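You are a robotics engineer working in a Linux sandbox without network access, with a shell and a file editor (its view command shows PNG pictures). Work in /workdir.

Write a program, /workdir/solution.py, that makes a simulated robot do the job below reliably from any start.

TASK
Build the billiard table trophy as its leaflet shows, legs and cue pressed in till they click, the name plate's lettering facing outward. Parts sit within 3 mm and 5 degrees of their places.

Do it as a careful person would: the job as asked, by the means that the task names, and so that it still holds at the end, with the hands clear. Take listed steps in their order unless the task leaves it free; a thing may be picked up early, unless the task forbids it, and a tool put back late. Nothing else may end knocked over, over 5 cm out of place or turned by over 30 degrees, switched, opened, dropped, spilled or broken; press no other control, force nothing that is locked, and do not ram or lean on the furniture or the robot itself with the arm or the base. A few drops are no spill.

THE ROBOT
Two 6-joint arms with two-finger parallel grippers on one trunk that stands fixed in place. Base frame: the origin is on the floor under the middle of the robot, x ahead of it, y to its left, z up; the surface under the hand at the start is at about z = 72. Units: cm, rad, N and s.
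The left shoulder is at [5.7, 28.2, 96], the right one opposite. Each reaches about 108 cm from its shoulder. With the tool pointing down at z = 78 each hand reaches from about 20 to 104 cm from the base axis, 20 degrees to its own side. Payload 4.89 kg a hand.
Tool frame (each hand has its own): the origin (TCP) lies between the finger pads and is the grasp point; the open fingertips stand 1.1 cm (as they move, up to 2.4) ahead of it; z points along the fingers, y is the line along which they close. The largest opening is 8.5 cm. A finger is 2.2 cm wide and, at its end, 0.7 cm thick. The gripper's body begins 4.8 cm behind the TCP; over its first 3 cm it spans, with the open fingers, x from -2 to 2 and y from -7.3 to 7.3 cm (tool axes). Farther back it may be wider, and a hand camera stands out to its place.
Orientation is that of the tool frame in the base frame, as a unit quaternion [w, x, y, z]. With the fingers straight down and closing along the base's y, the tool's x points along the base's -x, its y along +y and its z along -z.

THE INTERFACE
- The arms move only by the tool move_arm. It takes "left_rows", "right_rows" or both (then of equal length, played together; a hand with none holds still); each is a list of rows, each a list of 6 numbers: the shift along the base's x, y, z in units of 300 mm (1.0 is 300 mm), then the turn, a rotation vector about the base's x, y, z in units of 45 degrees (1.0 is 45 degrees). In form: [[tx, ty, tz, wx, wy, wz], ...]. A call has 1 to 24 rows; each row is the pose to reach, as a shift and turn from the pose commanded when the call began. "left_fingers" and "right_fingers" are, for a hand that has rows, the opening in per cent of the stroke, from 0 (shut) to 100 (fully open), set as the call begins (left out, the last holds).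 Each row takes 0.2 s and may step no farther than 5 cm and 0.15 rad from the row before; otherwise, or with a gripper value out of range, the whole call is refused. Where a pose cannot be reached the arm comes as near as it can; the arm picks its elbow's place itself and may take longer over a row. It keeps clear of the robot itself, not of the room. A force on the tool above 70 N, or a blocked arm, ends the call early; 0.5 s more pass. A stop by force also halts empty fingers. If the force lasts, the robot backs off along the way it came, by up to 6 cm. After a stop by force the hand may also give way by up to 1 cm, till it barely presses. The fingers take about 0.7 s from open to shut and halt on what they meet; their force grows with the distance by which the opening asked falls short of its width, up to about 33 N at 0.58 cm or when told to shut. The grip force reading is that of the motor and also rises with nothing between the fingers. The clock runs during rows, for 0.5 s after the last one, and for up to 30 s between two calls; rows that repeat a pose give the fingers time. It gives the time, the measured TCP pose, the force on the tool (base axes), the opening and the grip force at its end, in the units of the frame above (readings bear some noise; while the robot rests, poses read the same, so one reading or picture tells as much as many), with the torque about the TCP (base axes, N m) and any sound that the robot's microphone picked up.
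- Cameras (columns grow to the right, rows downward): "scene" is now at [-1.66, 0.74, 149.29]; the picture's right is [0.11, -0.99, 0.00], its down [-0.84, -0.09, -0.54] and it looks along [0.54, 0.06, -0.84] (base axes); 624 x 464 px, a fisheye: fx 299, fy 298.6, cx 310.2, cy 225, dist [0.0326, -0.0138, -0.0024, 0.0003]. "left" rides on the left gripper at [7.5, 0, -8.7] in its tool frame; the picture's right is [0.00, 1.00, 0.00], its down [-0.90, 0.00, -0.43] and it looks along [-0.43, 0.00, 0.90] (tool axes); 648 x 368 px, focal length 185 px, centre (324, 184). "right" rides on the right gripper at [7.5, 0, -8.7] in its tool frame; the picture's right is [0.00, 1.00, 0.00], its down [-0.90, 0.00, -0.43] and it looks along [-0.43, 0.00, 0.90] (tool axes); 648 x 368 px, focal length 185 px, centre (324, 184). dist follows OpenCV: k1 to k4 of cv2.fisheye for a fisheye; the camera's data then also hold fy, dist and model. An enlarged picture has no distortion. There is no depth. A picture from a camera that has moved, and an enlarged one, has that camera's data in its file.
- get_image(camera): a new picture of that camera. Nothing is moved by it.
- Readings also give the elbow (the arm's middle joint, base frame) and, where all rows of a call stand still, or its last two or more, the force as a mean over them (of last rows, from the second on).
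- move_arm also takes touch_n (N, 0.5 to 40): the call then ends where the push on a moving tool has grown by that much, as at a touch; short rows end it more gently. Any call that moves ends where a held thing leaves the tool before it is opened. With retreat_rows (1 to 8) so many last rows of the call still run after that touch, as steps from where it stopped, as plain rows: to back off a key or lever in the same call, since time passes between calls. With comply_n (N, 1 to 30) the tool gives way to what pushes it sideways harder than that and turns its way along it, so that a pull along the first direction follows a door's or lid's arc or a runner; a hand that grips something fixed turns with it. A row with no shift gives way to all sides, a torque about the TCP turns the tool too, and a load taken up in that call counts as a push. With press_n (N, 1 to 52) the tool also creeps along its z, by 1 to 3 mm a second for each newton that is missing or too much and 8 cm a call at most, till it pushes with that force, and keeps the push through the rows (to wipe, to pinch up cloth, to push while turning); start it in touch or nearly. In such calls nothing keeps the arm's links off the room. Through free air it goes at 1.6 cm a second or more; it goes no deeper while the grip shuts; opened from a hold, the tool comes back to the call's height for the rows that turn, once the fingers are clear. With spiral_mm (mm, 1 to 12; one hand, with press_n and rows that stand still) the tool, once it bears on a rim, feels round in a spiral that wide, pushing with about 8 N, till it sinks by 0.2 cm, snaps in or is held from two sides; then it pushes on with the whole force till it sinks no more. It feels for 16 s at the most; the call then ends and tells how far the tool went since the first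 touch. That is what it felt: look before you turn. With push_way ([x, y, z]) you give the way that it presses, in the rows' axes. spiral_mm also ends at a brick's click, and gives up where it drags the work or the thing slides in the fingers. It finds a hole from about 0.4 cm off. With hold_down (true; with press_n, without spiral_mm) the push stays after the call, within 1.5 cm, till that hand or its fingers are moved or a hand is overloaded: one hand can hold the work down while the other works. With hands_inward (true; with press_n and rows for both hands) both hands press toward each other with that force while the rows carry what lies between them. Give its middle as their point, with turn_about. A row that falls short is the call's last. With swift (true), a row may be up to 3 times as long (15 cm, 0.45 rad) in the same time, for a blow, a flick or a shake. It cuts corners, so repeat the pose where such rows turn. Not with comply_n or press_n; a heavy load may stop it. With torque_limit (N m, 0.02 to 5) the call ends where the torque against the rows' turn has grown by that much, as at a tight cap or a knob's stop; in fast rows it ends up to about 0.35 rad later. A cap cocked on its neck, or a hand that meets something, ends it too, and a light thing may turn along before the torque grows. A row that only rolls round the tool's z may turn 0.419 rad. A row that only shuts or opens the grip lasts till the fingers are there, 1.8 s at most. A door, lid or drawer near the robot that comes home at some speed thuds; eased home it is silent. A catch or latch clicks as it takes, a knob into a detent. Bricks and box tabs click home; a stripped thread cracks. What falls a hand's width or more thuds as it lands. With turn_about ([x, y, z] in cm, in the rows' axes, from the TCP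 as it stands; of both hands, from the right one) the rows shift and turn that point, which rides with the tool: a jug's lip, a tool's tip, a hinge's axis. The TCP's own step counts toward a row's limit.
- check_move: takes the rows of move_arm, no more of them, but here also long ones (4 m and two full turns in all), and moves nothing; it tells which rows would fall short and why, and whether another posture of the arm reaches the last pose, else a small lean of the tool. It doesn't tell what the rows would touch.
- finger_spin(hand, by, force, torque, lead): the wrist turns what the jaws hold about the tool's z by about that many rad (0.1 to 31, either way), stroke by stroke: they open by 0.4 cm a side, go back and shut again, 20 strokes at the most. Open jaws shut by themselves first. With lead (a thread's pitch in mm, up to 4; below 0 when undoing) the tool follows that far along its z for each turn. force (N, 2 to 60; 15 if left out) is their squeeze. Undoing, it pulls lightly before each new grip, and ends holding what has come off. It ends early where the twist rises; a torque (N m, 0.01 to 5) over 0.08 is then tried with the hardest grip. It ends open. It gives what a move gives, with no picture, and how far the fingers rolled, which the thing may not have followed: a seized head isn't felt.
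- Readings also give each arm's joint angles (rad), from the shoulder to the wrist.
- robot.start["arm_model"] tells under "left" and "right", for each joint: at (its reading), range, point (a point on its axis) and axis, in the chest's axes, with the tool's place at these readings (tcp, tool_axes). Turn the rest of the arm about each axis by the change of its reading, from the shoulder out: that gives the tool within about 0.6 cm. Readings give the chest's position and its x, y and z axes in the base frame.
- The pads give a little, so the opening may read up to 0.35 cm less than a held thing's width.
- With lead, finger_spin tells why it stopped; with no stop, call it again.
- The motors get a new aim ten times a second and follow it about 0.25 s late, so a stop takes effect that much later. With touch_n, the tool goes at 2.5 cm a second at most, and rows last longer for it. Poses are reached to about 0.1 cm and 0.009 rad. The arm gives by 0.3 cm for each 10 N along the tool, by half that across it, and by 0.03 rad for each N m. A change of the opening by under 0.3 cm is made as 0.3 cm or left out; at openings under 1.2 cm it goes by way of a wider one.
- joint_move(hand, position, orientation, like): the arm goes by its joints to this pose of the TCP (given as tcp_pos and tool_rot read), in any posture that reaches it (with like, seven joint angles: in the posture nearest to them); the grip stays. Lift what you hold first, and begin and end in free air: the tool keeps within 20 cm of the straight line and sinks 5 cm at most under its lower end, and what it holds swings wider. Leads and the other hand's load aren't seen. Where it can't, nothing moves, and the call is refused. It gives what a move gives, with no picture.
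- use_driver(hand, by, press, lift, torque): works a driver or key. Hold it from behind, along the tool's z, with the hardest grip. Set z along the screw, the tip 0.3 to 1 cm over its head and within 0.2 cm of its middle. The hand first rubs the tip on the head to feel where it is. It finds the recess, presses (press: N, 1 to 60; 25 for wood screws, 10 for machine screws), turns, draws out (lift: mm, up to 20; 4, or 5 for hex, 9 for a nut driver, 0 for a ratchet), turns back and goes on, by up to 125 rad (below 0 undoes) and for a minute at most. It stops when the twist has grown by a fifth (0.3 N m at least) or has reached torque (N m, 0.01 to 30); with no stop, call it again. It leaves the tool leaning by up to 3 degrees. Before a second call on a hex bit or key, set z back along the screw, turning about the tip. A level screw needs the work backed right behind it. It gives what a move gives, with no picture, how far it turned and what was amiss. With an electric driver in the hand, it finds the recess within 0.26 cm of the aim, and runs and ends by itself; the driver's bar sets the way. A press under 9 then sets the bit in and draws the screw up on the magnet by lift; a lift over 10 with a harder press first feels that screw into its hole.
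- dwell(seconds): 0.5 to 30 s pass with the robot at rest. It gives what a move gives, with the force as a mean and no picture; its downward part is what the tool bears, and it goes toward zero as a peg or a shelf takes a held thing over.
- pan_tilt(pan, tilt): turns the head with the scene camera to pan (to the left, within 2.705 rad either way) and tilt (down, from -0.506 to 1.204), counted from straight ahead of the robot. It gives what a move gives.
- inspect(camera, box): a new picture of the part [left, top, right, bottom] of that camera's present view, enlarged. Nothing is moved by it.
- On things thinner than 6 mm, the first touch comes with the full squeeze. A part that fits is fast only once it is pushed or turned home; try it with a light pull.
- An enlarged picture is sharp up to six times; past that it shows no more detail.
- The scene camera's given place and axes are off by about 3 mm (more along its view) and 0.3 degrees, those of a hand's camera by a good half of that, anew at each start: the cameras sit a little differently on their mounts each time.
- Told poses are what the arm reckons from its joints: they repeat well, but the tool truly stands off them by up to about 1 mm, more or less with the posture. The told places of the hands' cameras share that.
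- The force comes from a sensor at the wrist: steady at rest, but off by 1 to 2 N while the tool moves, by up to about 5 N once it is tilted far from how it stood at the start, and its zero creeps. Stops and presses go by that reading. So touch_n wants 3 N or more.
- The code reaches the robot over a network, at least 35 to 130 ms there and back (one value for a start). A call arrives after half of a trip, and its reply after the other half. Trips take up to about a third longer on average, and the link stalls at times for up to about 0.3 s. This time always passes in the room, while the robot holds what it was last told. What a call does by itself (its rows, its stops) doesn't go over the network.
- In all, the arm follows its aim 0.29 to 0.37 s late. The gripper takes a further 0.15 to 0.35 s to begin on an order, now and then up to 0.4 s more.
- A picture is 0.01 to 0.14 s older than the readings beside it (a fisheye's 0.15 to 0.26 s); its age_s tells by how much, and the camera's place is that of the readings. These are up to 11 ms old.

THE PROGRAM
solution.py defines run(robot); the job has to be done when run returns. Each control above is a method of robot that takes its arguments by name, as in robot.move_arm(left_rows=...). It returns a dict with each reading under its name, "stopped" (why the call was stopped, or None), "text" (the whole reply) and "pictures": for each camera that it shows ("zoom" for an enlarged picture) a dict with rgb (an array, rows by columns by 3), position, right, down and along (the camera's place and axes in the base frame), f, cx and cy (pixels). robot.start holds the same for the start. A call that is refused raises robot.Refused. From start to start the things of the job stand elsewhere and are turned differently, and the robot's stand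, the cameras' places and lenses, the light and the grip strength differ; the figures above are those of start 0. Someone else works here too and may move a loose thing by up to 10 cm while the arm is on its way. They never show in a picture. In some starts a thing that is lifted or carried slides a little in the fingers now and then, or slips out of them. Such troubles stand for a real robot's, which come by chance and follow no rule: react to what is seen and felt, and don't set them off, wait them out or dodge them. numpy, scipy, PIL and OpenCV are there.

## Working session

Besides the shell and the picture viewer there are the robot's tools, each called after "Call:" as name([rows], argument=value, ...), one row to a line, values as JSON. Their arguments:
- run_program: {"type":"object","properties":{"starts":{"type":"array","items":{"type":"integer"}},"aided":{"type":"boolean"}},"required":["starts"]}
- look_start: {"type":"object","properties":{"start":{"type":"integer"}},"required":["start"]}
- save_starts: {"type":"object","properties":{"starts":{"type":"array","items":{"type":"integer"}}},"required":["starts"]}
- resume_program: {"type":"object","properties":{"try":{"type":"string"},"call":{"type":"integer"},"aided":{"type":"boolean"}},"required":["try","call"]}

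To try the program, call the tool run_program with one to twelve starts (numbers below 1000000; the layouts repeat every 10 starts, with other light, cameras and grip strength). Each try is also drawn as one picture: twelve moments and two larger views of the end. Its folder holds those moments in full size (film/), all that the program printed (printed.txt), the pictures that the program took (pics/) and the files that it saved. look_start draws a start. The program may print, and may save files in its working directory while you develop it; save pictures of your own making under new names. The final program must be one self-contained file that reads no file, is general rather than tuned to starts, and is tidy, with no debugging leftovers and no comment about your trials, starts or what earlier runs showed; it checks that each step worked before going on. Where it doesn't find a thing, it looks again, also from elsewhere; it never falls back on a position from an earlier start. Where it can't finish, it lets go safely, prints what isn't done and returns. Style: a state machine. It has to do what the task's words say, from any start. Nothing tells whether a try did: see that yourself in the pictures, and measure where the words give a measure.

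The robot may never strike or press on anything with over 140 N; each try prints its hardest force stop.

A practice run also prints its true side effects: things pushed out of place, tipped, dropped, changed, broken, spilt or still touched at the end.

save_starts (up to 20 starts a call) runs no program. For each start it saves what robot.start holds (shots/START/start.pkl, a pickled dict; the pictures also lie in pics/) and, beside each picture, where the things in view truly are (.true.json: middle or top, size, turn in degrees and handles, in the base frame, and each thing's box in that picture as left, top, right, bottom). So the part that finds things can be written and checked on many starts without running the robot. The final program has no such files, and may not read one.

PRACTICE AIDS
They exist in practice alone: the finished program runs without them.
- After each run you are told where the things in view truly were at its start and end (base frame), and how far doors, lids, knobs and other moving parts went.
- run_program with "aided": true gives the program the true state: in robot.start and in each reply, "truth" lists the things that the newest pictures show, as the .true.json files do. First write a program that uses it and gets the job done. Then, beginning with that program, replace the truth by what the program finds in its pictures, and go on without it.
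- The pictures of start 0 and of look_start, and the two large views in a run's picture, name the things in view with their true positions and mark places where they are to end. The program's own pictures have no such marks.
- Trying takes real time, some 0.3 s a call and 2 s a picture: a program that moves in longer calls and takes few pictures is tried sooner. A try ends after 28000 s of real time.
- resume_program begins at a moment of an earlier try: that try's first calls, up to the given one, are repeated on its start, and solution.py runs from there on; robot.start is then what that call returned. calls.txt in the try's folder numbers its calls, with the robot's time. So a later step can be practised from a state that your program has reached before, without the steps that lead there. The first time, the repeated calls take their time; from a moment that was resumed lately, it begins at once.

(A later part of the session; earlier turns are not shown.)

```bash
cd /workdir; cat src/d_find.py src/e_world.py
```

```text
# ---------------------------------------------------------------------------- finding things

@dataclass(eq=False)
class Thing:
    kind: str
    pose: np.ndarray
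    merit: float = 0.0
    seen: float = 0.0
    exact: bool = False         # measured from close by
    hemmed: bool = False        # no grip has room to spare, so one that may brush a neighbour is tried

    @property
    def shape(self):
        return SHAPES[self.kind]

    @property
    def solids(self):
        return self.shape.solids.at(self.pose)

    @property
    def middle(self):
        return carry(self.pose, self.shape.middle)

    @property
    def points(self):
        return carry(self.pose, self.shape.points)

    @property
    def toppled(self):
        """Whether it has to be turned over before it can be put in."""
        return self.pose[2, 1] > 0.7 if self.kind == 'plate' else self.kind in BARS and self.pose[2, 2] < 0.7


def solids_of(things):
    return sum((thing.solids for thing in things), Solids())


def resting(kind, turn=(0, 0, 0)):
    """The pose of a thing turned so, with its middle over the origin and its lowest point on z = 0."""
    T = pose(turn=turn) @ pose(-SHAPES[kind].middle)
    return shifted(T, -carry(T, SHAPES[kind].points)[:, 2].min() * Z)


@lru_cache(maxsize=None)
def probes(kind, sight):
    """Points that must show a model's colours, and pairs of points that lie across its outline."""
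    shape, rng = SHAPES[kind], np.random.default_rng(0)
    eye = shape.middle + 1e5 * unit(sight)
    facing, colours = shape.skin[:, 3:6] @ unit(sight), shape.skin[:, 6].astype(int)
    shown = (facing > 0.25) & ~shape.solids.hide(shape.skin[:, :3] + 0.15 * shape.skin[:, 3:6], eye)
    share = shown * facing / np.sqrt(np.bincount(colours, shown)[colours] + 1) + 1e-9
    skin = shape.skin[rng.choice(len(share), 64, p=share / share.sum())]
    rim = shape.outline(eye)
    across = unit(np.cross(rim[:, 3:6], sight))
    across *= np.sign(dot(across, rim[:, 6:9]))[:, None] * grid_step(kind)
    outside = ~shape.solids.hide(rim[:, :3] + across - 3 * shape.size * unit(sight), eye)
    pick = rng.permutation(np.flatnonzero(outside))[:48]
    return skin[:, :3], skin[:, 6].astype(int), (rim[:, :3] - 0.7 * across)[pick], (rim[:, :3] + across)[pick]


def grid_step(kind):
    return float(np.clip(np.sort(SHAPES[kind].high - SHAPES[kind].low)[1] / 6, 0.4, 1.0))


def bench_grid(area, step):
    """Points on the bench's level over an area, given by its lowest and highest x and y."""
    xs, ys = np.meshgrid(*(frange(low, high, step) for low, high in zip(*area)))
    return np.stack([xs, ys, np.full(xs.shape, BENCH_Z)], -1)


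def bench_area(view):
    """The part of the bench that the arms reach, from its front and right edges on."""
    points = bench_grid(REACHED_AREA, 1.0)
    bare = cv2.morphologyEx((view.match(points, BENCH) > 0.7).astype(np.uint8), cv2.MORPH_OPEN, np.ones((5, 5)))
    labels = cv2.connectedComponents(bare)[1]
    top = points[labels == 1 + np.bincount(labels.ravel(), minlength=2)[1:].argmax()]
    return np.array([top[:, :2].min(0), REACHED_AREA[1]]) if len(top) > 300 else REACHED_AREA


def proposals(kind, rest, view, area, blockers, count):
    """The poses on the bench within the area where the colours suit the model best."""
    shape, step = SHAPES[kind], grid_step(kind)
    seeds = bench_grid(area, step)
    main = np.bincount(shape.skin[:, 6].astype(int)).argmax()
    hits = view.match(seeds + carry(rest, shape.middle), main).astype(np.float32)
    seeds = seeds[cv2.dilate(hits, np.ones((3, 3))) > 0.45]
    middles = seeds + carry(rest, shape.middle)
    seeds = seeds[~blockers.hide(middles + 3 * (view.eye - middles) / (view.eye - middles)[:, 2:], view.eye)]
    extent = np.linalg.norm(carry(rest, shape.points)[:, :2], axis=1).max()
    swing = 0.3 if kind in FACING_THE_ROBOT else np.pi
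    yaws = [0.0] if extent < 2 else frange(-swing, swing, min(0.25, 1.5 * step / extent))[1:] - np.pi / 2
    patches = np.rint(3 * unit(view.eye - seeds)[:, :2]) @ [1, 10]
    found = [np.zeros((0, 5))]
    for patch in np.unique(patches):
        places = seeds[patches == patch]
        toward = unit(view.eye - places.mean(0))
        for yaw in yaws:
            T = flat(0, 0, 0, yaw) @ rest
            skin, colours, inner, outer = probes(kind, tuple(np.rint(3 * toward @ T[:3, :3])))
            skin, inner, outer = carry(T, skin), carry(T, inner), carry(T, outer)
            at = places[view.match(places[:, None] + skin[:12], colours[:12]).mean(1) > 0.35][:, None]
            score = view.match(at + skin, colours).mean(1) * view.contrast(at + inner, at + outer).mean(1)
            found.append(np.column_stack([score, at[:, 0], np.full(len(at), yaw)])[score > 0.15])
    found, best = np.vstack(found), []
    while len(found) and len(best) < count:
        _, x, y, z, yaw = found[found[:, 0].argmax()]
        best.append(flat(x, y, z, yaw) @ rest)
        apart = np.hypot(found[:, 1] - x, found[:, 2] - y) > max(1.3, 0.35 * extent)
        found = found[apart | (np.cos(found[:, 4] - yaw) < 0.93)]
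    return best


def support_level(thing, others):
    """The height of the highest flat top under the thing's middle."""
    level = BENCH_Z
    for other in others:
        if other.kind in SUPPORTS and other is not thing:
            x, y, _ = carry(inv(other.pose), thing.middle)
            if abs(x) < other.shape.high[0] + 0.1 and abs(y) < other.shape.high[1] + 0.1:
                level = max(level, other.pose[2, 3] + other.shape.high[2])
    return level


def ball_at_rest(ball, eye, obstacles):
    """The ball's pose, moved along the line of sight to the level at which it neither floats nor sinks in."""
    toward = eye - ball.middle
    levels = BENCH_Z + ball.shape.radius + np.array([0] + [SHAPES[kind].high[2] for kind in SUPPORTS])
    places = ball.middle + np.outer(np.append(0, levels - ball.middle[2]) / toward[2], toward)
    misfits = np.abs(obstacles.distances(places).min(0) - ball.shape.radius)
    return ball.pose if misfits[0] < 0.35 else pose(places[misfits.argmin()])


def judged(kind, guess, views, sigma, others, frame=None):
    """The model fitted from this guess, with a merit for its edges and colours.

    A frame is given for a held part, whose colours count less in the shade of the hand.
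    """
    shape = SHAPES[kind]
    blockers = solids_of(others)
    blockers = blockers.only(blockers.distances(np.linspace(carry(guess, shape.middle), views[0].eye, 25)).min(1) < shape.size + 3)
    fit = fit_shape(shape, guess, views, sigma, blockers, frame)
    thing, matches, shares = Thing(kind, fit.pose), [], []
    for view in views:
        skin, colours = probes(kind, tuple(np.rint(3 * unit(view.eye - thing.middle) @ fit.pose[:3, :3])))[:2]
        skin = carry(fit.pose, skin)
        shown = view.shows(view.project(skin)) & ~(blockers + view.blockers).hide(skin + 0.2 * unit(view.eye - skin), view.eye)
        matches += list(view.match(skin[shown], colours[shown]))
        shares.append(shown.mean())
    thing.seen = min(fit.seen, 1.2 * max(shares))
    if len(matches) > 5:
        colours = np.mean(matches) if frame is None else 0.5 + 0.5 * np.mean(matches)
        thing.merit = fit.quality ** 1.5 * colours * min(1.0, 0.2 + 1.5 * thing.seen)
    return thing


def lettering(view, T, heights):
    """Whether the face that the plate turns to the camera has dark marks between these heights."""
    x, z = np.meshgrid(frange(-3, 3, 0.04), frange(*heights, 0.04))
    y = np.full(x.shape, 0.16 * np.sign(carry(inv(T), view.eye)[1]))
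    face = view.sample(view.image[..., 0], view.project(carry(T, np.stack([x, y, z], -1))))
    dark = np.mean(face < 0.85 * cv2.morphologyEx(face, cv2.MORPH_CLOSE, np.ones((1, 11))))
    note('  lettering', heights, dark)  # DBG
    return dark > 0.07


def read_plate(view, T):
    """The plate's pose, turned so that the lettering is where the model has it: on the upper part of its -y face."""
    upper = lettering(view, T, (2.5, 3.5))
    lower = not upper and T[2, 2] < 0.7 and lettering(view, T, (0.3, 1.3))
    if lower:
        T = T @ pose(SHAPES['plate'].high[2] * Z, np.pi * Y)
    return T if (upper or lower) == (carry(inv(T), view.eye)[1] < 0) else T @ flat(0, 0, 0, np.pi)


def overlaps(thing, others):
    """Whether the thing would be in a place where another one is."""
    if thing.kind == 'leaflet' and any(o.kind == thing.kind and np.linalg.norm(o.middle - thing.middle) < 35 for o in others):
        return True
    near = solids_of(other for other in others if other is not thing).near(thing.middle, thing.shape.size)
    if not len(near.kinds):
        return False
    core = thing.middle + 0.5 * (thing.points - thing.middle)
    return np.mean(near.distances(core).min(0) < -0.05) > 0.1 or np.mean(near.distances(thing.points).min(0) < -0.5) > 0.05


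def settled(thing, eye, others):
    """The thing as it lies on what is under it, seen in the same direction from the eye."""
    under = solids_of(others).near(thing.middle, thing.shape.size + 3)
    levels = frange(BENCH_Z, thing.middle[2] + 4, 0.12)
    for _ in range(3):
        points, middle = thing.points[::len(thing.points) // 150 + 1], thing.middle
        columns = (points * [1, 1, 0])[:, None] + (levels - 0.2)[:, None] * Z
        inside = under.distances(columns.reshape(-1, 3)).min(0, initial=1).reshape(len(points), -1) < -0.19
        floor = np.where(inside, levels, BENCH_Z).max(1)
        x, y, _ = (points - middle).T
        rises = np.column_stack([np.ones(len(x)), y, -x])
        lift, *tilt = linprog([1, 0, 0], -rises, points[:, 2] - floor, bounds=[(None, None), both(0.3), both(0.3)]).x
        toward = eye - middle
        thing = Thing(thing.kind, pose(middle + toward * lift / toward[2], (*tilt, 0)) @ pose(-middle) @ thing.pose)
    return thing


def search(kind, view, area, others, count, fallen):
    """Things of this kind on the bench or on a flat top; with fallen, also turned over or propped on others."""
    tops = sorted({BENCH_Z} | {round(o.points[:, 2].max(), 1) for o in others if o.kind in SUPPORTS})
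    tall = solids_of(other for other in others if other.shape.size > 10) + view.blockers
    small = solids_of(other for other in others if other.kind not in SUPPORTS)
    size, lies = SHAPES[kind].size, LIES.get(kind, [UPRIGHT])
    sigma = np.array([1.3, 1.3, 0, 0, 0, 1.5 / size]) * grid_step(kind) + [0, 0, 0.05, 0.003, 0.003, 0]
    bases = [BENCH_Z] + [top for top in tops[-1:] if fallen and top > BENCH_Z + 5]
    found = []
    for base, turn in product(bases, lies if fallen else lies[:1]):
        for guess in proposals(kind, raised(resting(kind, turn), base - BENCH_Z), view, area, tall, count):
            thing = Thing(kind, guess)
            toward = view.eye - thing.middle
            for top in [top for top in tops if abs(top - base) < 3] if size < 10 else [base]:
                level = Thing(kind, shifted(guess, toward * (top - base) / toward[2]))
                if abs(support_level(level, others) - top) < 0.3 and not overlaps(level, others):
                    found.append(judged(kind, level.pose, [view], sigma, others))
            if fallen and kind not in BALLS and np.mean(small.distances(thing.points).min(0, initial=1) < 0.4) < 0.5:
                propped = settled(thing, view.eye, others)
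                if 0.25 < propped.middle[2] - thing.middle[2] < 3.5:
                    found.append(judged(kind, propped.pose, [view], sigma + [0, 0, 0.25, 0.06, 0.06, 0], others))
    return found


SUPPORTS = ('plinth', 'holder', 'middle slate', 'end slate', 'bar')
FACING_THE_ROBOT = ('leaflet', 'abacus')
REACHED_AREA = np.array([(15.0, -65.0), (114.0, 80.0)])


# ---------------------------------------------------------------------------- what stands where

UPRIGHT = (0, 0, 0)
ROLLS = [(roll, 0, 0) for roll in deg([0, 90, -90, 180])]
LIES = {
    # how a kind may lie; the first way is the usual one
    'leg': [(0, deg(89), 0)],
    'cue': [(0, deg(92), 0)],
    'plate': [ROLLS[2], UPRIGHT],
    'beam': ROLLS[:2],
    'short rail': ROLLS,
    'long rail': ROLLS,
}
STOCK = [
    # groups of kinds that look alike: how many there are of each, and the least merit to believe in one
    {'plinth': (1, 0.35)},
    {'holder': (1, 0.35)},
    {'leaflet': (2, 0.12)},
    {'score board': (1, 0.18)},
    {'bar': (1, 0.3)},
    {'abacus': (1, 0.2)},
    {'middle slate': (1, 0.35), 'end slate': (2, 0.35)},
    {'beam': (2, 0.4)},
    {'long rail': (2, 0.4)},
    {'short rail': (2, 0.4)},
    {'leg': (4, 0.4)},
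    {'cue': (1, 0.4)},
    {'plate': (1, 0.5)},
    {'white ball': (1, 0.45), 'red ball': (1, 0.5), 'yellow ball': (1, 0.55),
     'white bead': (2, 0.55), 'red bead': (2, 0.55), 'yellow bead': (2, 0.55), 'nut': (3, 0.55)},
]
IN_HOLDER = {
    'leg': [flat(x, y, 0.6) for x, y in HOLDER_LEG_HOLES],
    'cue': [flat(-5, 11.9, 0.6)],
    'plate': [flat(1.15, 7, 0.4)],
    **{kind: [flat(x, y, HOLDER_TOP + 0.85) for x, y in HOLDER_BALL_HOLES] for kind in BALLS},
}


class World:
    """The things found so far."""

    def __init__(self):
        self.things = []
        self.refuted = []
        self.area = REACHED_AREA

    def named(self, *kinds):
        return [thing for thing in self.things if thing.kind in kinds]

    def but(self, *left_out):
        return [thing for thing in self.things if thing not in left_out]

    def obstacles(self, *left_out):
        """All that is in the way, with the bench and the billiard table at its right."""
        edge = self.area[0, 1] - 1
        fixed = Solids([pose((90, 0, BENCH_Z - 10)), pose((130, edge - 40, BENCH_Z - 1))], [(80, 150, 10), (80, 40, 10)], [BOX] * 2)
        return fixed + solids_of(self.but(*left_out))

    def sweep(self, eye):
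        """Spots that cover the bench; first those with the most that is hidden from the eye."""
        corners, solids = [self.area[0] + 10, (98, 58)], solids_of(self.things)
        points = bench_grid(corners, 2.0).reshape(-1, 3) + Z
        hidden = points[solids.hide(points, eye) & (solids.distances(points).min(0, initial=9) > 0.5)]
        spots = bench_grid(corners, 22).reshape(-1, 3)
        return sorted(spots, key=lambda spot: -np.sum(np.abs(hidden - spot).max(1) < 11))

    def forget_moved(self, view, things):
        """Drops those of the things that the view does not show where they were."""
        for thing in things:
            found = judged(thing.kind, thing.pose, [view], [0.3, 0.3, 0.1, 0.01, 0.01, 0.02], self.but(thing))
            if found.seen > 0.6 and found.merit < (0.55 if thing.shape.size < 10 else 0.3) * thing.merit:
                note('  gone', thing.kind, thing.pose, found.merit)  # DBG
                self.things.remove(thing)

    def discover(self, view, area, only=None, fallen=()):
        """Adds the missing things that the view shows, in the holder or within the area; gives the doubtful ones.

        The kinds named as fallen may lie in any way.
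        """
        doubtful = []
        for group in STOCK:
            missing = {kind: count - len(self.named(kind)) for kind, (count, _) in group.items()}
            kinds = [kind for kind in group if missing[kind] > 0]
            if only and not set(kinds) & set(only):
                continue
            seated = [judged(kind, holder.pose @ seat, [view], [0.2, 0.2, 0.05, 0.01, 0.01, 0.01], self.things)
                      for kind, holder in product(kinds, self.named('holder')) for seat in IN_HOLDER.get(kind, [])]
            found = sum((search(kind, view, area, self.things, 4 * missing[kind] + 16, kind in fallen) for kind in kinds), [])
            for thing in sorted(seated + found, key=lambda thing: -thing.merit - 0.15 * (thing in seated)):
                count, least = group[thing.kind]
                others = self.but(*self.named('holder')) if thing in seated else self.things
                refuted = sum(old.kind == thing.kind and change_between(old.pose, thing.pose) < 2.5 for old in self.refuted)
                if thing.merit > 0.1 and len(self.named(thing.kind)) < count and not overlaps(thing, others):
                    sure = thing.merit > least - 0.15 * (thing in seated) and refuted < (2 if only else 1)
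                    (self.things if sure else doubtful).append(thing)
                    if (only or not sure) and (sure or thing.kind in fallen and len(doubtful) < 5): note('  found' if sure else '  doubt', thing.kind, thing.pose, thing.merit)  # DBG
        return doubtful
```

```bash
cd /workdir; cat src/f_arm.py src/h_steps.py
```

```text
# ---------------------------------------------------------------------------- the hands and arms

DOWN = pose(turn=(0, np.pi, 0))
STROKE = 8.53
CAMERA = (7.5, 0, -8.7)
STIFFNESS = 33.0        # N for each cm that the arm gives along the tool
UPPER_ARM, FOREARM, ARM_OFFSET, WRIST_SIDE, WRIST_LINK, TOOL_LENGTH = 42.5, 39.2, 13.4, 12.7, 10.0, 24.2


def tip_ahead(width):
    """How far the fingertips stand ahead of the TCP at this opening."""
    return np.sqrt(5.75 ** 2 - (3.7 - (STROKE - width) / 2) ** 2) - 3.3


@lru_cache(maxsize=None)
def hand_shapes(width):
    """Models of the fingers, of the links and body, and of the camera, in the tool's frame."""
    tip, gap = tip_ahead(width), width / 2
    fingers, body, camera = Shape(0.28), Shape(0.7), Shape(0.7)
    for frame in (np.eye(4), flat(0, 0, 0, np.pi)):
        fingers.box(both(1.1), (gap, gap + 0.7), (tip - 3.8, tip), BLACK, frame)
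        fingers.box(both(0.75), (gap + 0.7, gap + 1.35), (tip - 3.0, tip - 0.7), BLACK, frame)
        body.box(both(1.0), (gap + 0.6, gap + 2.0), (tip - 3.9, tip - 3.0), BLACK, frame)
        body.box(both(1.4), (gap + 0.6, gap + 3.2), (tip - 5.6, tip - 3.9), BLACK, frame)
        body.box(both(1.4), (3.0, max(6.3, gap + 3.1)), (-9.0, tip - 5.4), BLACK, frame)
        knuckle = frame @ pose((0, 1.27, -7.7), (-np.arcsin((gap - 0.57) / 5.75), 0, 0))
        body.box(both(1.95), both(0.55), (2.0, 6.3), BLACK, knuckle)
    body.box(both(2.0), both(3.8), (-7.8, -4.8), BLACK).box(both(3.3), both(4.0), (-10.2, -7.8), BLACK)
    body.lathe(0, 0, [(-19, 3.9), (-10.2, 3.9)], BLACK).box((-5.4, -3.5), both(1.8), (-12, -8.2), BLACK)
    camera.box((6.6, 9.8), both(1.4), (-11.4, -8.2), BLACK).box((3.5, 7), both(1.4), (-12.5, -10.5), BLACK)
    return fingers.done(), body.done(), camera.done()


@lru_cache(maxsize=None)
def hand_points(width):
    """Points all over the hand, each with the room that it wants round it."""
    return np.vstack([Shape.rows(shape.points, [room]) for shape, room in zip(hand_shapes(width), (0, 0.25, 0.4))])


def hand_solids(tool, width):
    return sum((shape.solids for shape in hand_shapes(round(width, 1))), Solids()).at(tool)


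def oriented(place, yaw, tilt=(0, 0, 0)):
    """The tool pointing down, turned by yaw and then tilted by a level rotation vector."""
    return pose(place, tilt) @ flat(0, 0, 0, yaw) @ DOWN


def yaw_and_tilt(T):
    axis = np.cross(-Z, T[:3, 2])
    tilt = unit(axis) * np.arctan2(np.linalg.norm(axis), -T[2, 2])
    return yaw_of(pose(turn=-tilt) @ T @ inv(DOWN)), tilt


def wrapped(angle):
    return (angle + np.pi) % (2 * np.pi) - np.pi


@dataclass
class Posture:
    stretch: float          # from the shoulder to the wrist
    spin: float             # of the last joint
    yaw: float              # of the tool, counted on the way that the last joint can turn
    links: np.ndarray       # balls that cover the wrist and forearm

    @property
    def reached(self):
        return 25 < self.stretch < UPPER_ARM + FOREARM - 0.6 and abs(self.spin) < 3.0


class Interrupted(Exception):
    """A move did not go as planned: the arm met something, or its part left the fingers."""


class Rig:
    """The robot, its newest readings and a count of the snaps that it has heard."""

    def __init__(self, robot):
        self.robot, self.reading = robot, robot.start
        self.arms = [Arm(self, 'left', 1), Arm(self, 'right', -1)]
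        self.bench = bench_colour(robot.start['pictures']['scene']['rgb'])
        self.snaps = 0
        self.mover = self.arms[0]           # the arm that was moved last

    def order(self, control, **arguments):
        if CLOCK[1] > 1400: raise SystemError('too many calls')  # DBG
        self.reading = getattr(self.robot, control)(**arguments)
        self.snaps += 'snap' in self.reading.get('heard', '')
        CLOCK[:] = self.reading['time_s'], CLOCK[1] + 1  # DBG
        if self.reading.get('heard'): note('    HEARD', self.reading['heard'])  # DBG
        if self.reading['stopped'] and 'as much as was asked' not in self.reading['stopped']: note('    STOP', self.reading['stopped'][:110])  # DBG
        return self.reading

    def enlarged(self, camera, box):
        CLOCK[1] += 1  # DBG
        return self.robot.inspect(camera=camera, box=[int(edge) for edge in box])['pictures']['zoom']


class Arm:
    def __init__(self, rig, name, side):
        self.rig, self.name, self.side = rig, name, side
        self.shoulder = np.add(rig.reading['chest position'], rig.robot.start['arm_model'][name]['point'][0])
        self.parked = oriented((40, 62 * side, 112), 0)
        picture = rig.robot.start['pictures'][name]
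        self.first_view = View(picture, bench_colour(picture['rgb']))
        self.mount = inv(self.pose) @ self.first_view.told
        self.camera_error = np.eye(4)
        self.calibrated = False
        self.loaded = False                 # it is meant to hold a part
        self.misses = []                    # grips that have failed since the last good one
        self.last_hold = None               # where it was last known to do so

    def reading(self, name):
        return self.rig.reading[f'{self.name}_{name}']

    @property
    def pose(self):
        return pose(self.reading('tcp_pos'), Rotation.from_quat(self.reading('tool_rot'), scalar_first=True).as_rotvec())

    @property
    def width(self):
        return float(np.clip(self.reading('gripper_width'), 0, STROKE))

    @property
    def holding(self):
        return self.width > 0.2 and self.reading('grasp_force') > 8

    @property
    def solids(self):
        """The parts of the hand that may hide something from its camera."""
        fingers, body, _ = hand_shapes(round(self.width, 1))
        hand = fingers.solids + body.solids
        return Solids(self.pose @ hand.poses, hand.halves + 0.08, hand.kinds)

    @property
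    def bulk(self):
        """The hand and forearm, as things in the other arm's way."""
        links = self.posture(self.pose).links
        balls = Solids([pose(link[:3]) for link in links], links[:, [3, 3, 3]], [SPHERE] * len(links))
        return hand_solids(self.pose, self.width) + balls

    @property
    def other(self):
        return next(arm for arm in self.rig.arms if arm is not self)

    def posture(self, T):
        along = T[:3, 2]
        centre = T[:3, 3] - TOOL_LENGTH * along
        x, y, _ = centre - self.shoulder
        heading = np.arctan2(y, x) + self.side * np.arcsin(ARM_OFFSET / max(np.hypot(x, y), ARM_OFFSET))
        across = np.array([-np.sin(heading), np.cos(heading), 0])
        link = unit(np.cross(along, across))
        bend = centre - WRIST_LINK * link
        wrist = bend + WRIST_SIDE * self.side * across
        stretch, out = np.linalg.norm(wrist - self.shoulder), unit(wrist - self.shoulder)
        part = (stretch ** 2 + UPPER_ARM ** 2 - FOREARM ** 2) / (2 * stretch)
        elbow = self.shoulder + part * out + np.sqrt(max(UPPER_ARM ** 2 - part ** 2, 0)) * np.cross(out, across)
        spin = np.arctan2(np.cross(link, T[:3, 0]) @ along, -link @ T[:3, 0])
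        joints = [centre + 5 * along, centre - 2 * along, bend - link, wrist + 2 * self.side * across]
        balls = np.vstack([joints, np.linspace(centre, bend, 3), np.linspace(bend, wrist, 4)[1:], np.linspace(wrist, elbow, 10)[1:]])
        return Posture(stretch, spin, heading + spin + wrapped(yaw_and_tilt(T)[0] - heading - spin), Shape.rows(balls, [5.2]))

    def between(self, A, B, step, turn_step=0.13):
        """Poses on the straight way from A (left out) to B."""
        yaws = np.array([self.posture(T).yaw for T in (A, B)])
        tilts = np.array([yaw_and_tilt(T)[1] for T in (A, B)])
        turn = abs(yaws[1] - yaws[0]) + np.linalg.norm(tilts[1] - tilts[0])
        count = max(1, int(np.ceil(max(np.linalg.norm(B[:3, 3] - A[:3, 3]) / step, turn / turn_step))))
        shares = np.column_stack([np.linspace(1, 0, count + 1), np.linspace(0, 1, count + 1)])[1:]
        return [oriented(share @ [A[:3, 3], B[:3, 3]], share @ yaws, share @ tilts) for share in shares]

    def play(self, poses, width=None, **options):
        """Goes through the poses, one to a row; gives the reason for a stop, if there was one."""
        self.rig.mover = self
        while poses:
            start = self.pose
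            shifts = np.array([T[:3, 3] - start[:3, 3] for T in poses[:24]])
            turns = np.array([turn_of(T @ inv(start)) for T in poses[:24]])
            count = 1 + np.argmax(np.append(np.linalg.norm(np.diff(turns, axis=0), axis=1) > 0.146, True))
            order, poses = {f'{self.name}_rows': np.hstack([shifts / 30, turns / deg(45)])[:count].tolist()}, poses[count:]
            if width is not None:
                order[f'{self.name}_fingers'] = float(np.clip(100 * width / STROKE, 0, 100))
            stop = self.rig.order('move_arm', **order, **options)['stopped']
            if self.loaded and (not self.holding or 'left the tool' in (stop or '')):
                self.last_hold = start
                raise Interrupted('it moved in the fingers')
            if stop:
                return stop
            width = None
        return None

    def through(self, corners, step):
        poses = []
        for A, B in zip([self.pose, *corners], corners):
            poses += self.between(A, B, step) + [B]
        return poses

    def go(self, poses, width=None, **options):
        if self.play(poses, width, **options):
            raise Interrupted('the arm was stopped on its way')

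    def move(self, *corners, width=None, step=3.5):
        """Goes through free air."""
        self.go(self.through(corners, step), width)

    def settle(self, target):
        """Takes out what the joints' friction has left of a move."""
        for _ in range(3):
            distance, angle = gap_between(self.pose, target)
            if distance + 4 * angle < 0.06 or self.play(self.between(self.pose, target, distance / 2 + 1e-6, 1)[:1] * 2):
                break

    def feel(self, target, force=4.0, step=0.2):
        """Goes straight toward the target, but only till something is touched."""
        return self.play(self.between(self.pose, target, step, 0.03), touch_n=force)

    def push(self, force):
        """Pushes down ever harder, till something snaps or the force is there, and eases off again."""
        snaps, zero = self.rig.snaps, self.reading('ft_force')[2]
        for _ in range(10):
            missing = force - self.reading('ft_force')[2] + zero
            note('    push', self.pose[2, 3], force - missing, self.width)  # DBG
            deeper = raised(self.pose, -min(missing / STIFFNESS, 0.5))
            if self.rig.snaps > snaps or missing < 2 or self.play(self.between(self.pose, deeper, 0.1) + [deeper]):
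                break
        self.move(raised(self.pose, (self.reading('ft_force')[2] - zero) / STIFFNESS), step=0.3)
        return self.rig.snaps > snaps

    def grip(self, width=None):
        """Sets the fingers with the arm at rest; with no width, it just takes new readings."""
        self.play([self.pose], width)

    def pixels(self, tool, points):
        """Where the hand's camera has these points, and how far ahead of it they are."""
        seen = carry(inv(tool @ self.mount), points)
        depth = np.maximum(seen[:, 2:], 3)
        return self.first_view.centre + self.first_view.focal * seen[:, :2] / depth, depth

    def in_sight(self, tool, points, obstacles):
        """Which of the points the hand's camera sees from this pose of the tool."""
        fingers, body, _ = hand_shapes(round(self.width, 1))
        hidden = (obstacles + (fingers.solids + body.solids).at(tool)).hide(points, carry(tool, CAMERA))
        return ~hidden & self.first_view.shows(self.pixels(tool, points)[0])

    def look(self, points, margin=1.0, tiles=1):
        """A view from the hand's camera that just holds these points, made of tiles x tiles enlarged pictures."""
        first, (pixels, depth) = self.first_view, self.pixels(self.pose, points)
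        spans = np.clip([pixels - first.focal * margin / depth, pixels + first.focal * margin / depth], 0, first.size)
        low, high = spans.min((0, 1)), spans.max((0, 1))
        size = first.size * max(1 / 6, *((high - low) / first.size))
        corner = np.clip((low + high - size) / 2, 0, first.size - size)
        corners = [corner + size * cell / tiles for cell in product(range(tiles), repeat=2)]
        boxes = [[*np.floor(c), *np.minimum(np.ceil(c + size / tiles) + 1, first.size)] for c in corners]
        pictures = [self.rig.enlarged(self.name, box) for box in boxes]
        picture = merged(pictures, pictures[0]['f']) if tiles > 1 else pictures[0]
        hands = self.solids + self.other.solids if self.other.loaded else self.solids
        return View(picture, first.bench, self.camera_error, hands)


# ---------------------------------------------------------------------------- the leaflet

@dataclass(eq=False)
class Step:
    """One part of the trophy: its place on the plinth, and how far above that it starts to engage."""
    name: str
    kind: str
    seat: np.ndarray
    entry: float
    marks: tuple = ((0, 0, 0),)     # points of the part that must meet the work
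    play: float = 0.15              # how far beside its place the part still finds its way in
    part: Thing = None
    home: bool = False              # it has clicked, or was felt to be all the way down
    failures: int = 0
    states: int = 0                 # how many the machine has gone through for it

    def misfit(self, T, goal):
        """How far the marks of a part at this pose are from their places."""
        return carry(T, self.marks) - carry(goal, self.marks)


@lru_cache(maxsize=1)
def assembly(*steps):
    """The model of the plinth with these steps done."""
    shape = Shape().add(SHAPES['plinth'], np.eye(4))
    for step in steps:
        if step.kind not in BALLS:
            shape.add(SHAPES[step.kind], step.seat)
    shape.tag = len(steps) - 1  # DBG
    return shape.done()


def leaflet_steps():
    middle, beam_level, slate_level, rail_level = 1.4, 6.6, 8.2, 9.1
    steps = [Step(f'{depth} {side} leg', 'leg', flat(x, y, 1.4), 1.2)
             for (x, y), (depth, side) in zip(LEG_HOLES, product(('rear', 'front'), ('left', 'right')))]
    steps += [Step(f'{name} beam', 'beam', flat(0, y, beam_level), 1.0, ((-6.6, 0, 0), (6.6, 0, 0)))
              for name, y in (('rear', 5.8), ('front', -3.0))]
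    steps += [Step(f'{name} slate', 'end slate', flat(x, middle, slate_level, yaw), 2.2, ((2.2, -4.4, 0), (2.2, 4.4, 0)))
              for name, x, yaw in (('left', -6, np.pi), ('right', 6, 0))]
    steps += [Step('middle slate', 'middle slate', flat(0, middle, slate_level), 0.9, ((0, -4.4, 0), (0, 4.4, 0)))]
    steps += [Step(f'{name} rail', 'short rail', flat(x, middle, rail_level, yaw), 1.3, ((-4.4, 0, 0), (4.4, 0, 0)))
              for name, x, yaw in (('left', -8.2, -np.pi / 2), ('right', 8.2, np.pi / 2))]
    steps += [Step(f'{name} rail', 'long rail', flat(0, y, rail_level, yaw), 0.7, ((-8.2, 0, 0.7), (8.2, 0, 0.7)))
              for name, y, yaw in (('rear', 5.8, np.pi), ('front', -3.0, 0))]
    steps += [Step(kind, kind, flat(x, y, rail_level + 0.85), 0.9) for kind, x, y in zip(BALLS, (-5, 0, 5), (2.8, middle, 0))]
    steps += [Step('cue', 'cue', flat(*CUE_HOLE, 1.4), 1.2)]
    return steps + [Step('name plate', 'plate', flat(0, SLOT_Y, 1.2), 1.4, ((-3, 0, 0), (3, 0, 0)), 0.045)]
```

```bash
cd /workdir; cat src/g_plan.py
```

```text
# ---------------------------------------------------------------------------- grips and paths

TWO_WAYS = ('beam', 'middle slate')


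@dataclass
class Hold:
    """Where the pads meet a part, in the part's frame."""
    point: tuple
    axis: np.ndarray
    width: float
    depth: float = 1.2          # how far at most the fingertips go past the point
    cost: float = 0.0
    leeway: float = 0.0         # how far beside the pads' middle the point may lie


@dataclass
class Pick:
    """A pose in which the hand can close on a part, and the part's pose in the hand then.

    With a stroke, the fingers are shut and push the part along that way instead.
    """
    arm: Arm
    thing: Thing
    tool: np.ndarray
    opening: float
    width: float
    held: np.ndarray
    cost: float
    stroke: np.ndarray = None

    def backed(self, distance):
        """The tool's pose so far back on the way in: upward, but keeping the part between the fingers."""
        closing = self.tool[:3, 1]
        return shifted(self.tool, distance * unit(Z - closing * closing[2]))


@dataclass
class Place:
    """The pose at which the hand lets go of a part: drop above the part's goal."""
    goal: np.ndarray
    drop: float
    cost: float
    held: np.ndarray            # the part's pose in the hand that this was planned for

    def tool(self, held, height=0.0):
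        return raised(self.goal, height) @ inv(held)


def holds(thing):
    kind, shape = thing.kind, thing.shape
    up = thing.pose[2, :3]
    round_about = [flat(0, 0, 0, yaw)[:3, 0] @ thing.pose[:3, :3] for yaw in np.arange(12) * deg(15)]
    if kind in BALLS:
        return [Hold((0, 0, 0), axis, 2.2, 0.55, leeway=0.4) for axis in round_about]
    if kind in TURNED:
        stands = up[2] > 0.7
        axes = [unit(axis * [1, 1, 0]) for axis in round_about] if stands else [unit(np.cross(Z, up))]
        if kind == 'cue':
            return [Hold((0, 0, 9.0), axis, 0.95, 1.3) if stands else Hold((0, 0, 5.3), axis, 1.12) for axis in axes]
        others = [] if stands else [Hold((0, 0, 3.4), axes[0], 2.27, 1.0, 1.5), Hold((0, 0, 3.1), Z, 6.2, 0.8, 2.5, 0.45)]
        return [Hold((0, 0, 4.35), axis, 2.27, 1.0) for axis in axes] + others
    if kind == 'plate':
        return [Hold((0, 0, z), X, 8.0, 1.0) for z in ((2.9, 0.9) if thing.toppled else (2.9,))]
    width, centre = shape.high - shape.low, shape.middle
    if 'slate' in kind:
        return [Hold((0, y, 0.6), X, width[0], cost=0.5 * abs(y)) for y in (0, -1.5, 1.5)]
    if thing.toppled:
        thick = BEAM_TOP if kind == 'beam' else width[2]
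        ways = product(both(2 * width[0] / 9), ((Y, width[1]), (Z, thick)))
        return [Hold((x, centre[1], thick / 2), axis, across) for x, (axis, across) in ways]
    return [Hold((x, centre[1], 0.9), Y, width[1], cost=0.5 * abs(x)) for x in np.arange(-2, 3) * width[0] / 9]


def hand_at(tool, width):
    points = hand_points(round(width, 1))
    return np.column_stack([carry(tool, points[:, :3]), points[:, 3]])


def hand_balls(arm, tool, width, posture=None):
    return np.vstack([hand_at(tool, width), (posture or arm.posture(tool)).links])


def released(width):
    """The opening at which the fingers are clear of a part this wide."""
    return min(width + 0.5, STROKE)


def strain(posture):
    return 0.5 * max(0, posture.stretch - 76) + 3 * max(0, abs(posture.spin) - 2.6)


def tightness(room):
    return 5 * max(0.0, 0.6 - room)


def grips(thing):
    """Ways to close on the part: cost, pose of the tool, opening, width and the part's pose in the hand."""
    axes = np.vstack([thing.pose[:3, :3].T, -thing.pose[:3, :3].T])
    up = Z if thing.kind in BALLS + TURNED else axes[axes[:, 2].argmax()]
    floor, found = (thing.points @ up).min() + max(0, BENCH_Z - thing.points[:, 2].min()), []
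    lies = thing.kind in TURNED + ('plate',) and thing.pose[2, 2] < 0.7
    levels = {'middle slate': [(0.42, 0)], 'end slate': [(0.22, 0)], 'plate': [(0.05, 0)], 'cue': [(0.12, 0)]}.get(
        thing.kind, [(0.22, 0)] if thing.kind in BALLS + TURNED else [(0.25, 0), (0.75, 1.5)])
    for hold in holds(thing):
        point, axis = carry(thing.pose, hold.point), thing.pose[:3, :3] @ hold.axis
        if abs(axis[2]) > 0.5:
            continue
        tip = tip_ahead(hold.width)
        raising = lies and not hold.leeway
        tilts = (0, 12, 22, 30, 38, 45, 52, 60) if raising else (0,) if thing.kind == 'cue' else (0, 12, 24, 36, 48)
        sideways = [(0, 0, 0, 0)]       # lean toward a finger, twist, shift along the pads, cost
        if hold.leeway:
            sideways += [(0, 0, shift, 1.0) for shift in both(hold.leeway)]
        if thing.kind in BALLS:
            sideways += [(lean, 0, 0, 2.5) for lean in both(12)]
        elif hold.width < 2.5 and (lies or thing.kind not in TURNED):
            sideways += [(lean, 0, 0, 2.5) for lean in both(9)]
        if 'slate' in thing.kind:
            sideways += [(0, twist, 0, 0.4 * abs(twist)) for twist in (-9, -5, 5, 9)]
        for closing in (axis, -axis):
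            straight = np.eye(4)
            straight[:3, 2] = unit(closing * (closing @ up) - up)
            straight[:3, 0], straight[:3, 1], straight[:3, 3] = np.cross(closing, straight[:3, 2]), closing, point
            for tilt in sorted({sign * tilt for tilt in tilts for sign in (-1, 1)}):
                for (lean, twist, shift, side_cost), (level, level_cost) in product(sideways, levels):
                    pad = pose((0.7 * np.sin(deg(tilt)) + shift, 0, hold.depth - tip))
                    tool = straight @ flat(0, 0, 0, deg(twist)) @ pose(turn=(0, deg(tilt), 0)) @ pose(turn=(deg(lean), 0, 0)) @ pad
                    corners = [(x, y, tip) for x in both(1.1) for y in both(hold.width / 2 + 1.0)]
                    back = pose((0, 0, min(0, (floor + level - (carry(tool, corners) @ up).min()) / (tool[:3, 2] @ up))))
                    if hold.leeway and (abs(pad[0, 3]) > 0.65 or hold.depth + back[2, 3] < 0.25):
                        continue
                    held = inv(straight @ pose(turn=(0, deg(tilt), 0)) @ pad @ back) @ thing.pose
                    cost = hold.cost + side_cost + level_cost + 0.04 * abs(abs(tilt) - 45 * raising)
                    cost += 3 * (thing.kind == 'leg' and abs(unit(carry(inv(held), CAMERA) - thing.shape.middle)[2]) > 0.89)
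                    for play, play_cost in ((0.9, 0), (0.45, 0.8)):
                        opening = min(hold.width + play + 0.05 * abs(twist), STROKE)
                        found.append((cost + play_cost, tool @ back, opening, hold.width, held))
    return sorted(found, key=lambda grip: grip[0])


def variants(kind, goal, held):
    """The poses of the part that all count as the goal."""
    if kind in BALLS:
        ways = product(yaw_of(goal) + np.arange(8) * deg(45), deg([0, -20, 20]), (0, -0.25, 0.25))
        tools = [oriented(goal[:3, 3], yaw) @ pose((0, beside, 0), (0, tilt, 0)) for yaw, tilt, beside in ways]
        return [tool @ pose(turn=turn_of(held)) for tool in tools]
    turns = np.arange(24) * deg(15) if kind in TURNED else (0, np.pi) if kind in TWO_WAYS else (0,)
    return [goal @ flat(0, 0, 0, turn) for turn in turns]


def best_place(arm, kind, held, width, goals, obstacles):
    """The best way to set the held part down at one of the goals, or None."""
    options = []
    for goal in goals:
        for variant in variants(kind, goal, held):
            tool = variant @ inv(held)
            if -tool[2, 2] > np.cos(deg(62)) and abs(tool[2, 1]) < 0.2:
                postures = [arm.posture(raised(tool, height)) for height in (0, 5)]
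                if all(posture.reached for posture in postures):
                    cost = max(map(strain, postures)) + 0.15 * abs(postures[0].spin) + 1.5 * (1 + tool[2, 2])
                    options.append((cost + np.linalg.norm(variant[:3, 3] - goal[:3, 3]), variant, tool))
    best, opening = None, released(width)
    for cost, variant, tool in sorted(options, key=lambda option: option[0]):
        if best and best.cost <= cost:
            break
        for drop in (0.25, 0.4, 0.55, 0.7) if kind in BALLS else (0, 0.2, 0.4, 0.6) if 'slate' in kind else (0,):
            room = obstacles.clearance(hand_balls(arm, raised(tool, drop), opening))
            if room > 0.1:
                beside = obstacles.only(obstacles.bounds[1][:, 2] > hand_balls(arm, raised(tool, drop), width)[:, 2].min())
                room = min(beside.clearance(hand_balls(arm, raised(tool, drop + rise), opening)) for rise in (0, 2, 4))
                points = carry(raised(variant, 2.0), SHAPES[kind].points[::8])
                unseen = hidden_share(points, carry(raised(tool, 2.0), CAMERA), obstacles)
                total = cost + 2 * drop + tightness(room) + 6 * unseen
                if room > 0.1 and (best is None or total < best.cost):
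                    best = Place(variant, drop, total, held)
                break
    return best


def covered(thing, others):
    """Whether one of the others lies on the thing."""
    solids = solids_of(others)
    solids = solids.only(solids.bounds[1][:, 2] > thing.points[:, 2].min() + 0.35)
    return thing.kind not in IN_HOLDER and solids.clearance(Shape.rows(thing.points + 0.9 * Z, [0])) < -0.25


def hidden_share(points, eye, obstacles):
    return obstacles.near(points[0], 16).hide(points, eye).mean()


def best_pick(arms, thing, goals, obstacles, limit=np.inf):
    """The best way to take the part so that it can be set down at one of the goals, or None."""
    least = -0.3 if thing.hemmed else 0.03 if thing.exact else -0.2
    beside = obstacles.only(obstacles.bounds[1][:, 2] > thing.points[:, 2].min() + 0.35)
    best, places = None, {}
    for cost, tool, opening, width, held in grips(thing):
        for arm in arms:
            blame = sum(max(0, 1 - change_between(tool, miss) / 5) for miss in arm.misses)
            pick = Pick(arm, thing, tool, opening, width, held, cost + 4 * blame + 0.02 * abs(tool[1, 3] - 25 * arm.side))
            if pick.cost >= limit or blame > 1.2:
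                continue
            way = [pick.backed(distance) for distance in (0, 2, 4.5)]
            postures = [arm.posture(T) for T in way]
            pick.cost += max(map(strain, postures))
            if pick.cost >= limit or not all(posture.reached for posture in postures):
                continue
            hand = hand_balls(arm, tool, opening, postures[0])
            if obstacles.clearance(hand, 0.5) < least:
                continue
            blocking = beside.only(beside.bounds[1][:, 2] > hand[:, 2].min())
            room = min(blocking.clearance(hand_balls(arm, T, opening, posture), 0.6) for T, posture in zip(way, postures))
            pick.cost += tightness(room) + 3 * hidden_share(thing.points[::8], carry(way[1], CAMERA), beside)
            if room < least or pick.cost >= limit:
                continue
            key = (arm, width, *held_key(thing.kind, held))
            if key not in places:
                places[key] = best_place(arm, thing.kind, held, width, goals, obstacles)
            if places[key] and pick.cost + places[key].cost < limit:
                pick.cost += places[key].cost
                best, limit = pick, pick.cost
    return best


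def best_handover(giver, thing, held, obstacles):
    """The pose in which a toppled bar is held out, and the other hand's pick, a quarter turn nearer to upright."""
    taker, kind, quarter = giver.other, thing.kind, np.pi / 2
    roll = quarter * np.round(np.arctan2(-held[2, 1], -held[2, 2]) / quarter)
    righted = Thing(kind, raised(resting(kind, (roll - np.sign(roll) * quarter, 0, 0)), BENCH_Z))
    halfway = pose(turn=(roll - np.sign(roll) * quarter / 2, 0, 0)) @ pose(-thing.shape.middle)
    places = product((8, 13, 20, 28), (50, 42, 58), (0, -12, 12), deg([0, 180, -30, 150, 30, 210]))
    poses = [flat(x, y, BENCH_Z + height, yaw) @ halfway for height, x, y, yaw in places]

    def suits(arm, tool, width):
        posture = arm.posture(tool)
        return (tool[1, 2] * arm.side < -0.3 and posture.reached and strain(posture) < 0.5
                and obstacles.clearance(hand_balls(arm, tool, width, posture)) > 1.5)

    poses = [T for T in poses if suits(giver, T @ inv(held), giver.width)
             and obstacles.clearance(Shape.rows(Thing(kind, T).points, [0]), 4) > 3]
    giving = hand_solids(righted.pose @ inv(held), released(giver.width))
    for cost, tool, opening, width, taken in grips(righted):
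        way = [raised(tool, rise) for rise in (0, 2, 4.5)]
        if np.allclose(tool @ taken, righted.pose) and all(giving.clearance(hand_at(T, opening)) > 0.4 for T in way):
            for T in poses:
                if suits(taker, T @ inv(taken), opening):
                    return T @ inv(held), Pick(taker, thing, T @ inv(taken), opening, width, taken, cost)
    return None


def strokes(arms, thing, beside, area):
    """For each way in which the part can be pushed: its yaw, and for each cm of it how hemmed in the part is there."""
    def hemmed(shift):
        middle = thing.middle + shift
        above = np.array([(*middle + height * Z, radius) for height, radius in ((7, 5.5), (13, 8))])
        stretch = min(arm.posture(oriented(middle + 2 * Z, 0)).stretch for arm in arms)
        return 0.3 * max(0, stretch - 77) - beside.clearance(above, 3.0)

    walls = [yaw_of(T) for T in beside.near(thing.middle, thing.shape.size + 2).poses] + list(deg([0, 30, 60]))
    for yaw in np.add.outer(np.unique(np.round(np.mod(walls, np.pi / 2), 2)), np.arange(4) * np.pi / 2).ravel():
        rooms, costs = [], []
        for shift in np.arange(17)[:, None] * flat(0, 0, 0, yaw)[:3, 0]:
            rooms.append(beside.clearance(Shape.rows(thing.points + shift, [0]), 3.0))
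            if rooms[-1] < min(rooms[0], 0) - 0.15 or np.any(((thing.points + shift)[:, :2] < area[0] + 4) & (shift[:2] < 0)):
                break
            costs.append(hemmed(shift) - rooms[-1] + 0.1 * len(costs))
        yield yaw, np.array(costs) - costs[0]


def best_nudge(arms, thing, obstacles, area):
    """The best way to push a hemmed-in part along to where there is room round it, or None."""
    floor, fingers, best = thing.points[:, 2].min(), hand_shapes(0.0)[0].points, None
    limit = 1.0 if thing.hemmed else -0.2
    beside = obstacles.only(obstacles.bounds[1][:, 2] > floor + 0.35)
    ways = sorted(strokes(arms, thing, beside, area), key=lambda way: way[1].min())
    for (yaw, costs), tilt, spin, side, arm in product(ways, (0, -20, 20, -38, 38), np.arange(8) * deg(45), (0, -0.7, 0.7), arms):
        cost = 0.02 * abs(tilt) + 0.3 * abs(np.sin(2 * spin)) + 0.1 * abs(side)
        if costs.min() + cost >= limit:
            continue
        way, across = flat(0, 0, 0, yaw)[:3, :2].T
        tool = oriented(thing.middle + side * across, yaw + spin) @ pose(turn=(0, deg(tilt), 0)) @ pose(-tip_ahead(0.0) * Z)
        tool = raised(tool, floor + 0.3 - carry(tool, fingers)[:, 2].min())
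        if not arm.posture(tool).reached:
            continue
        while thing.solids.clearance(Shape.rows(carry(tool, fingers), [0])) < -0.1:
            tool = shifted(tool, -0.3 * way)
        tips = carry(tool, fingers[fingers[:, 2] > tip_ahead(0.0) - 1])
        cost += 0.5 * max(0, (tips @ way).max() - (thing.points @ way).min())       # beside the part, the fingers wedge it
        while thing.solids.clearance(Shape.rows(carry(tool, fingers), [0])) < 0.35:
            tool = shifted(tool, -0.3 * way)
        path = [raised(tool, 5), raised(tool, 2.5)] + [shifted(tool, length * way) for length in range(costs.argmin() + 1)]
        free = list(takewhile(lambda T: arm.posture(T).reached and beside.clearance(hand_balls(arm, T, 0.0), 0.3) > 0.15, path))
        if len(free) > 4:
            length = 2 + costs[2:len(free) - 2].argmin()
            if costs[length] + cost < limit:
                best = Pick(arm, thing, tool, 0.0, 0.0, np.eye(4), costs[length] + cost, (length + 0.3) * way)
                limit = best.cost
    return best


def held_key(kind, held):
    """What tells one way of holding from another, leaving out turns that the part does not show."""
    return np.round(held[:3, 3:] if kind in BALLS else held[:3, 2:] if kind in TURNED else held[:3], 1).ravel()


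def within_reach(arm, T):
    """The pose, drawn toward the shoulder as far as is needed."""
    for _ in range(40):
        if arm.posture(T).stretch < UPPER_ARM + FOREARM - 1.5:
            break
        T = shifted(T, unit((arm.shoulder - T[:3, 3]) * [1, 1, 0]))
    return T


def room_for(arm, T, load, obstacles):
    """The room round the arm and its load (balls in the tool's frame); over the bench, some is kept for things not known."""
    posture = arm.posture(T)
    balls = np.vstack([np.column_stack([carry(T, load[:, :3]), load[:, 3]]), posture.links])
    return obstacles.clearance(balls), (balls[:, 2] - balls[:, 3]).min() - BENCH_Z - 2.4, 20 * (UPPER_ARM + FOREARM - 0.3 - posture.stretch)


def route(arm, start, goal, load, obstacles):
    """Corners of a low, free path for the arm and its load, and what room it lacks."""
    def room(T):
        return min(room_for(arm, T, load, obstacles))

    def lack(corners, worst):
        most = 0.0
        for A, B in zip([start] + corners, corners):
            for T in arm.between(A, B, 2.0, 0.2):
                wanted = min([1.8] + [free - 0.15 + 0.25 * change_between(T, end) for end, free in ends])
                most = max(most, wanted - room(T))
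                if most >= worst:
                    return most
        return most

    ends = [(start, room(start)), (goal, room(goal))]
    low, best = min(start[2, 3], goal[2, 3]), ([goal], np.inf)
    for rise, pull in sorted(product(range(0, 33, 3), (0, 10, 22)), key=lambda way: way[0] + 0.8 * way[1]):
        up, over = (within_reach(arm, raised(T, low + rise - T[2, 3])) if T[2, 3] < low + rise - 0.5 else None for T in (start, goal))
        corners = [up, over, goal]
        if pull:
            way = arm.between(start if up is None else up, goal if over is None else over, 2.0)
            corners.insert(1, shifted(way[len(way) // 2], -pull * X))
        corners = [corner for corner in corners if corner is not None]
        lacking = lack(corners, best[1])
        if lacking < best[1]:
            best = corners, lacking
        if lacking <= 0:
            break
    return best
```

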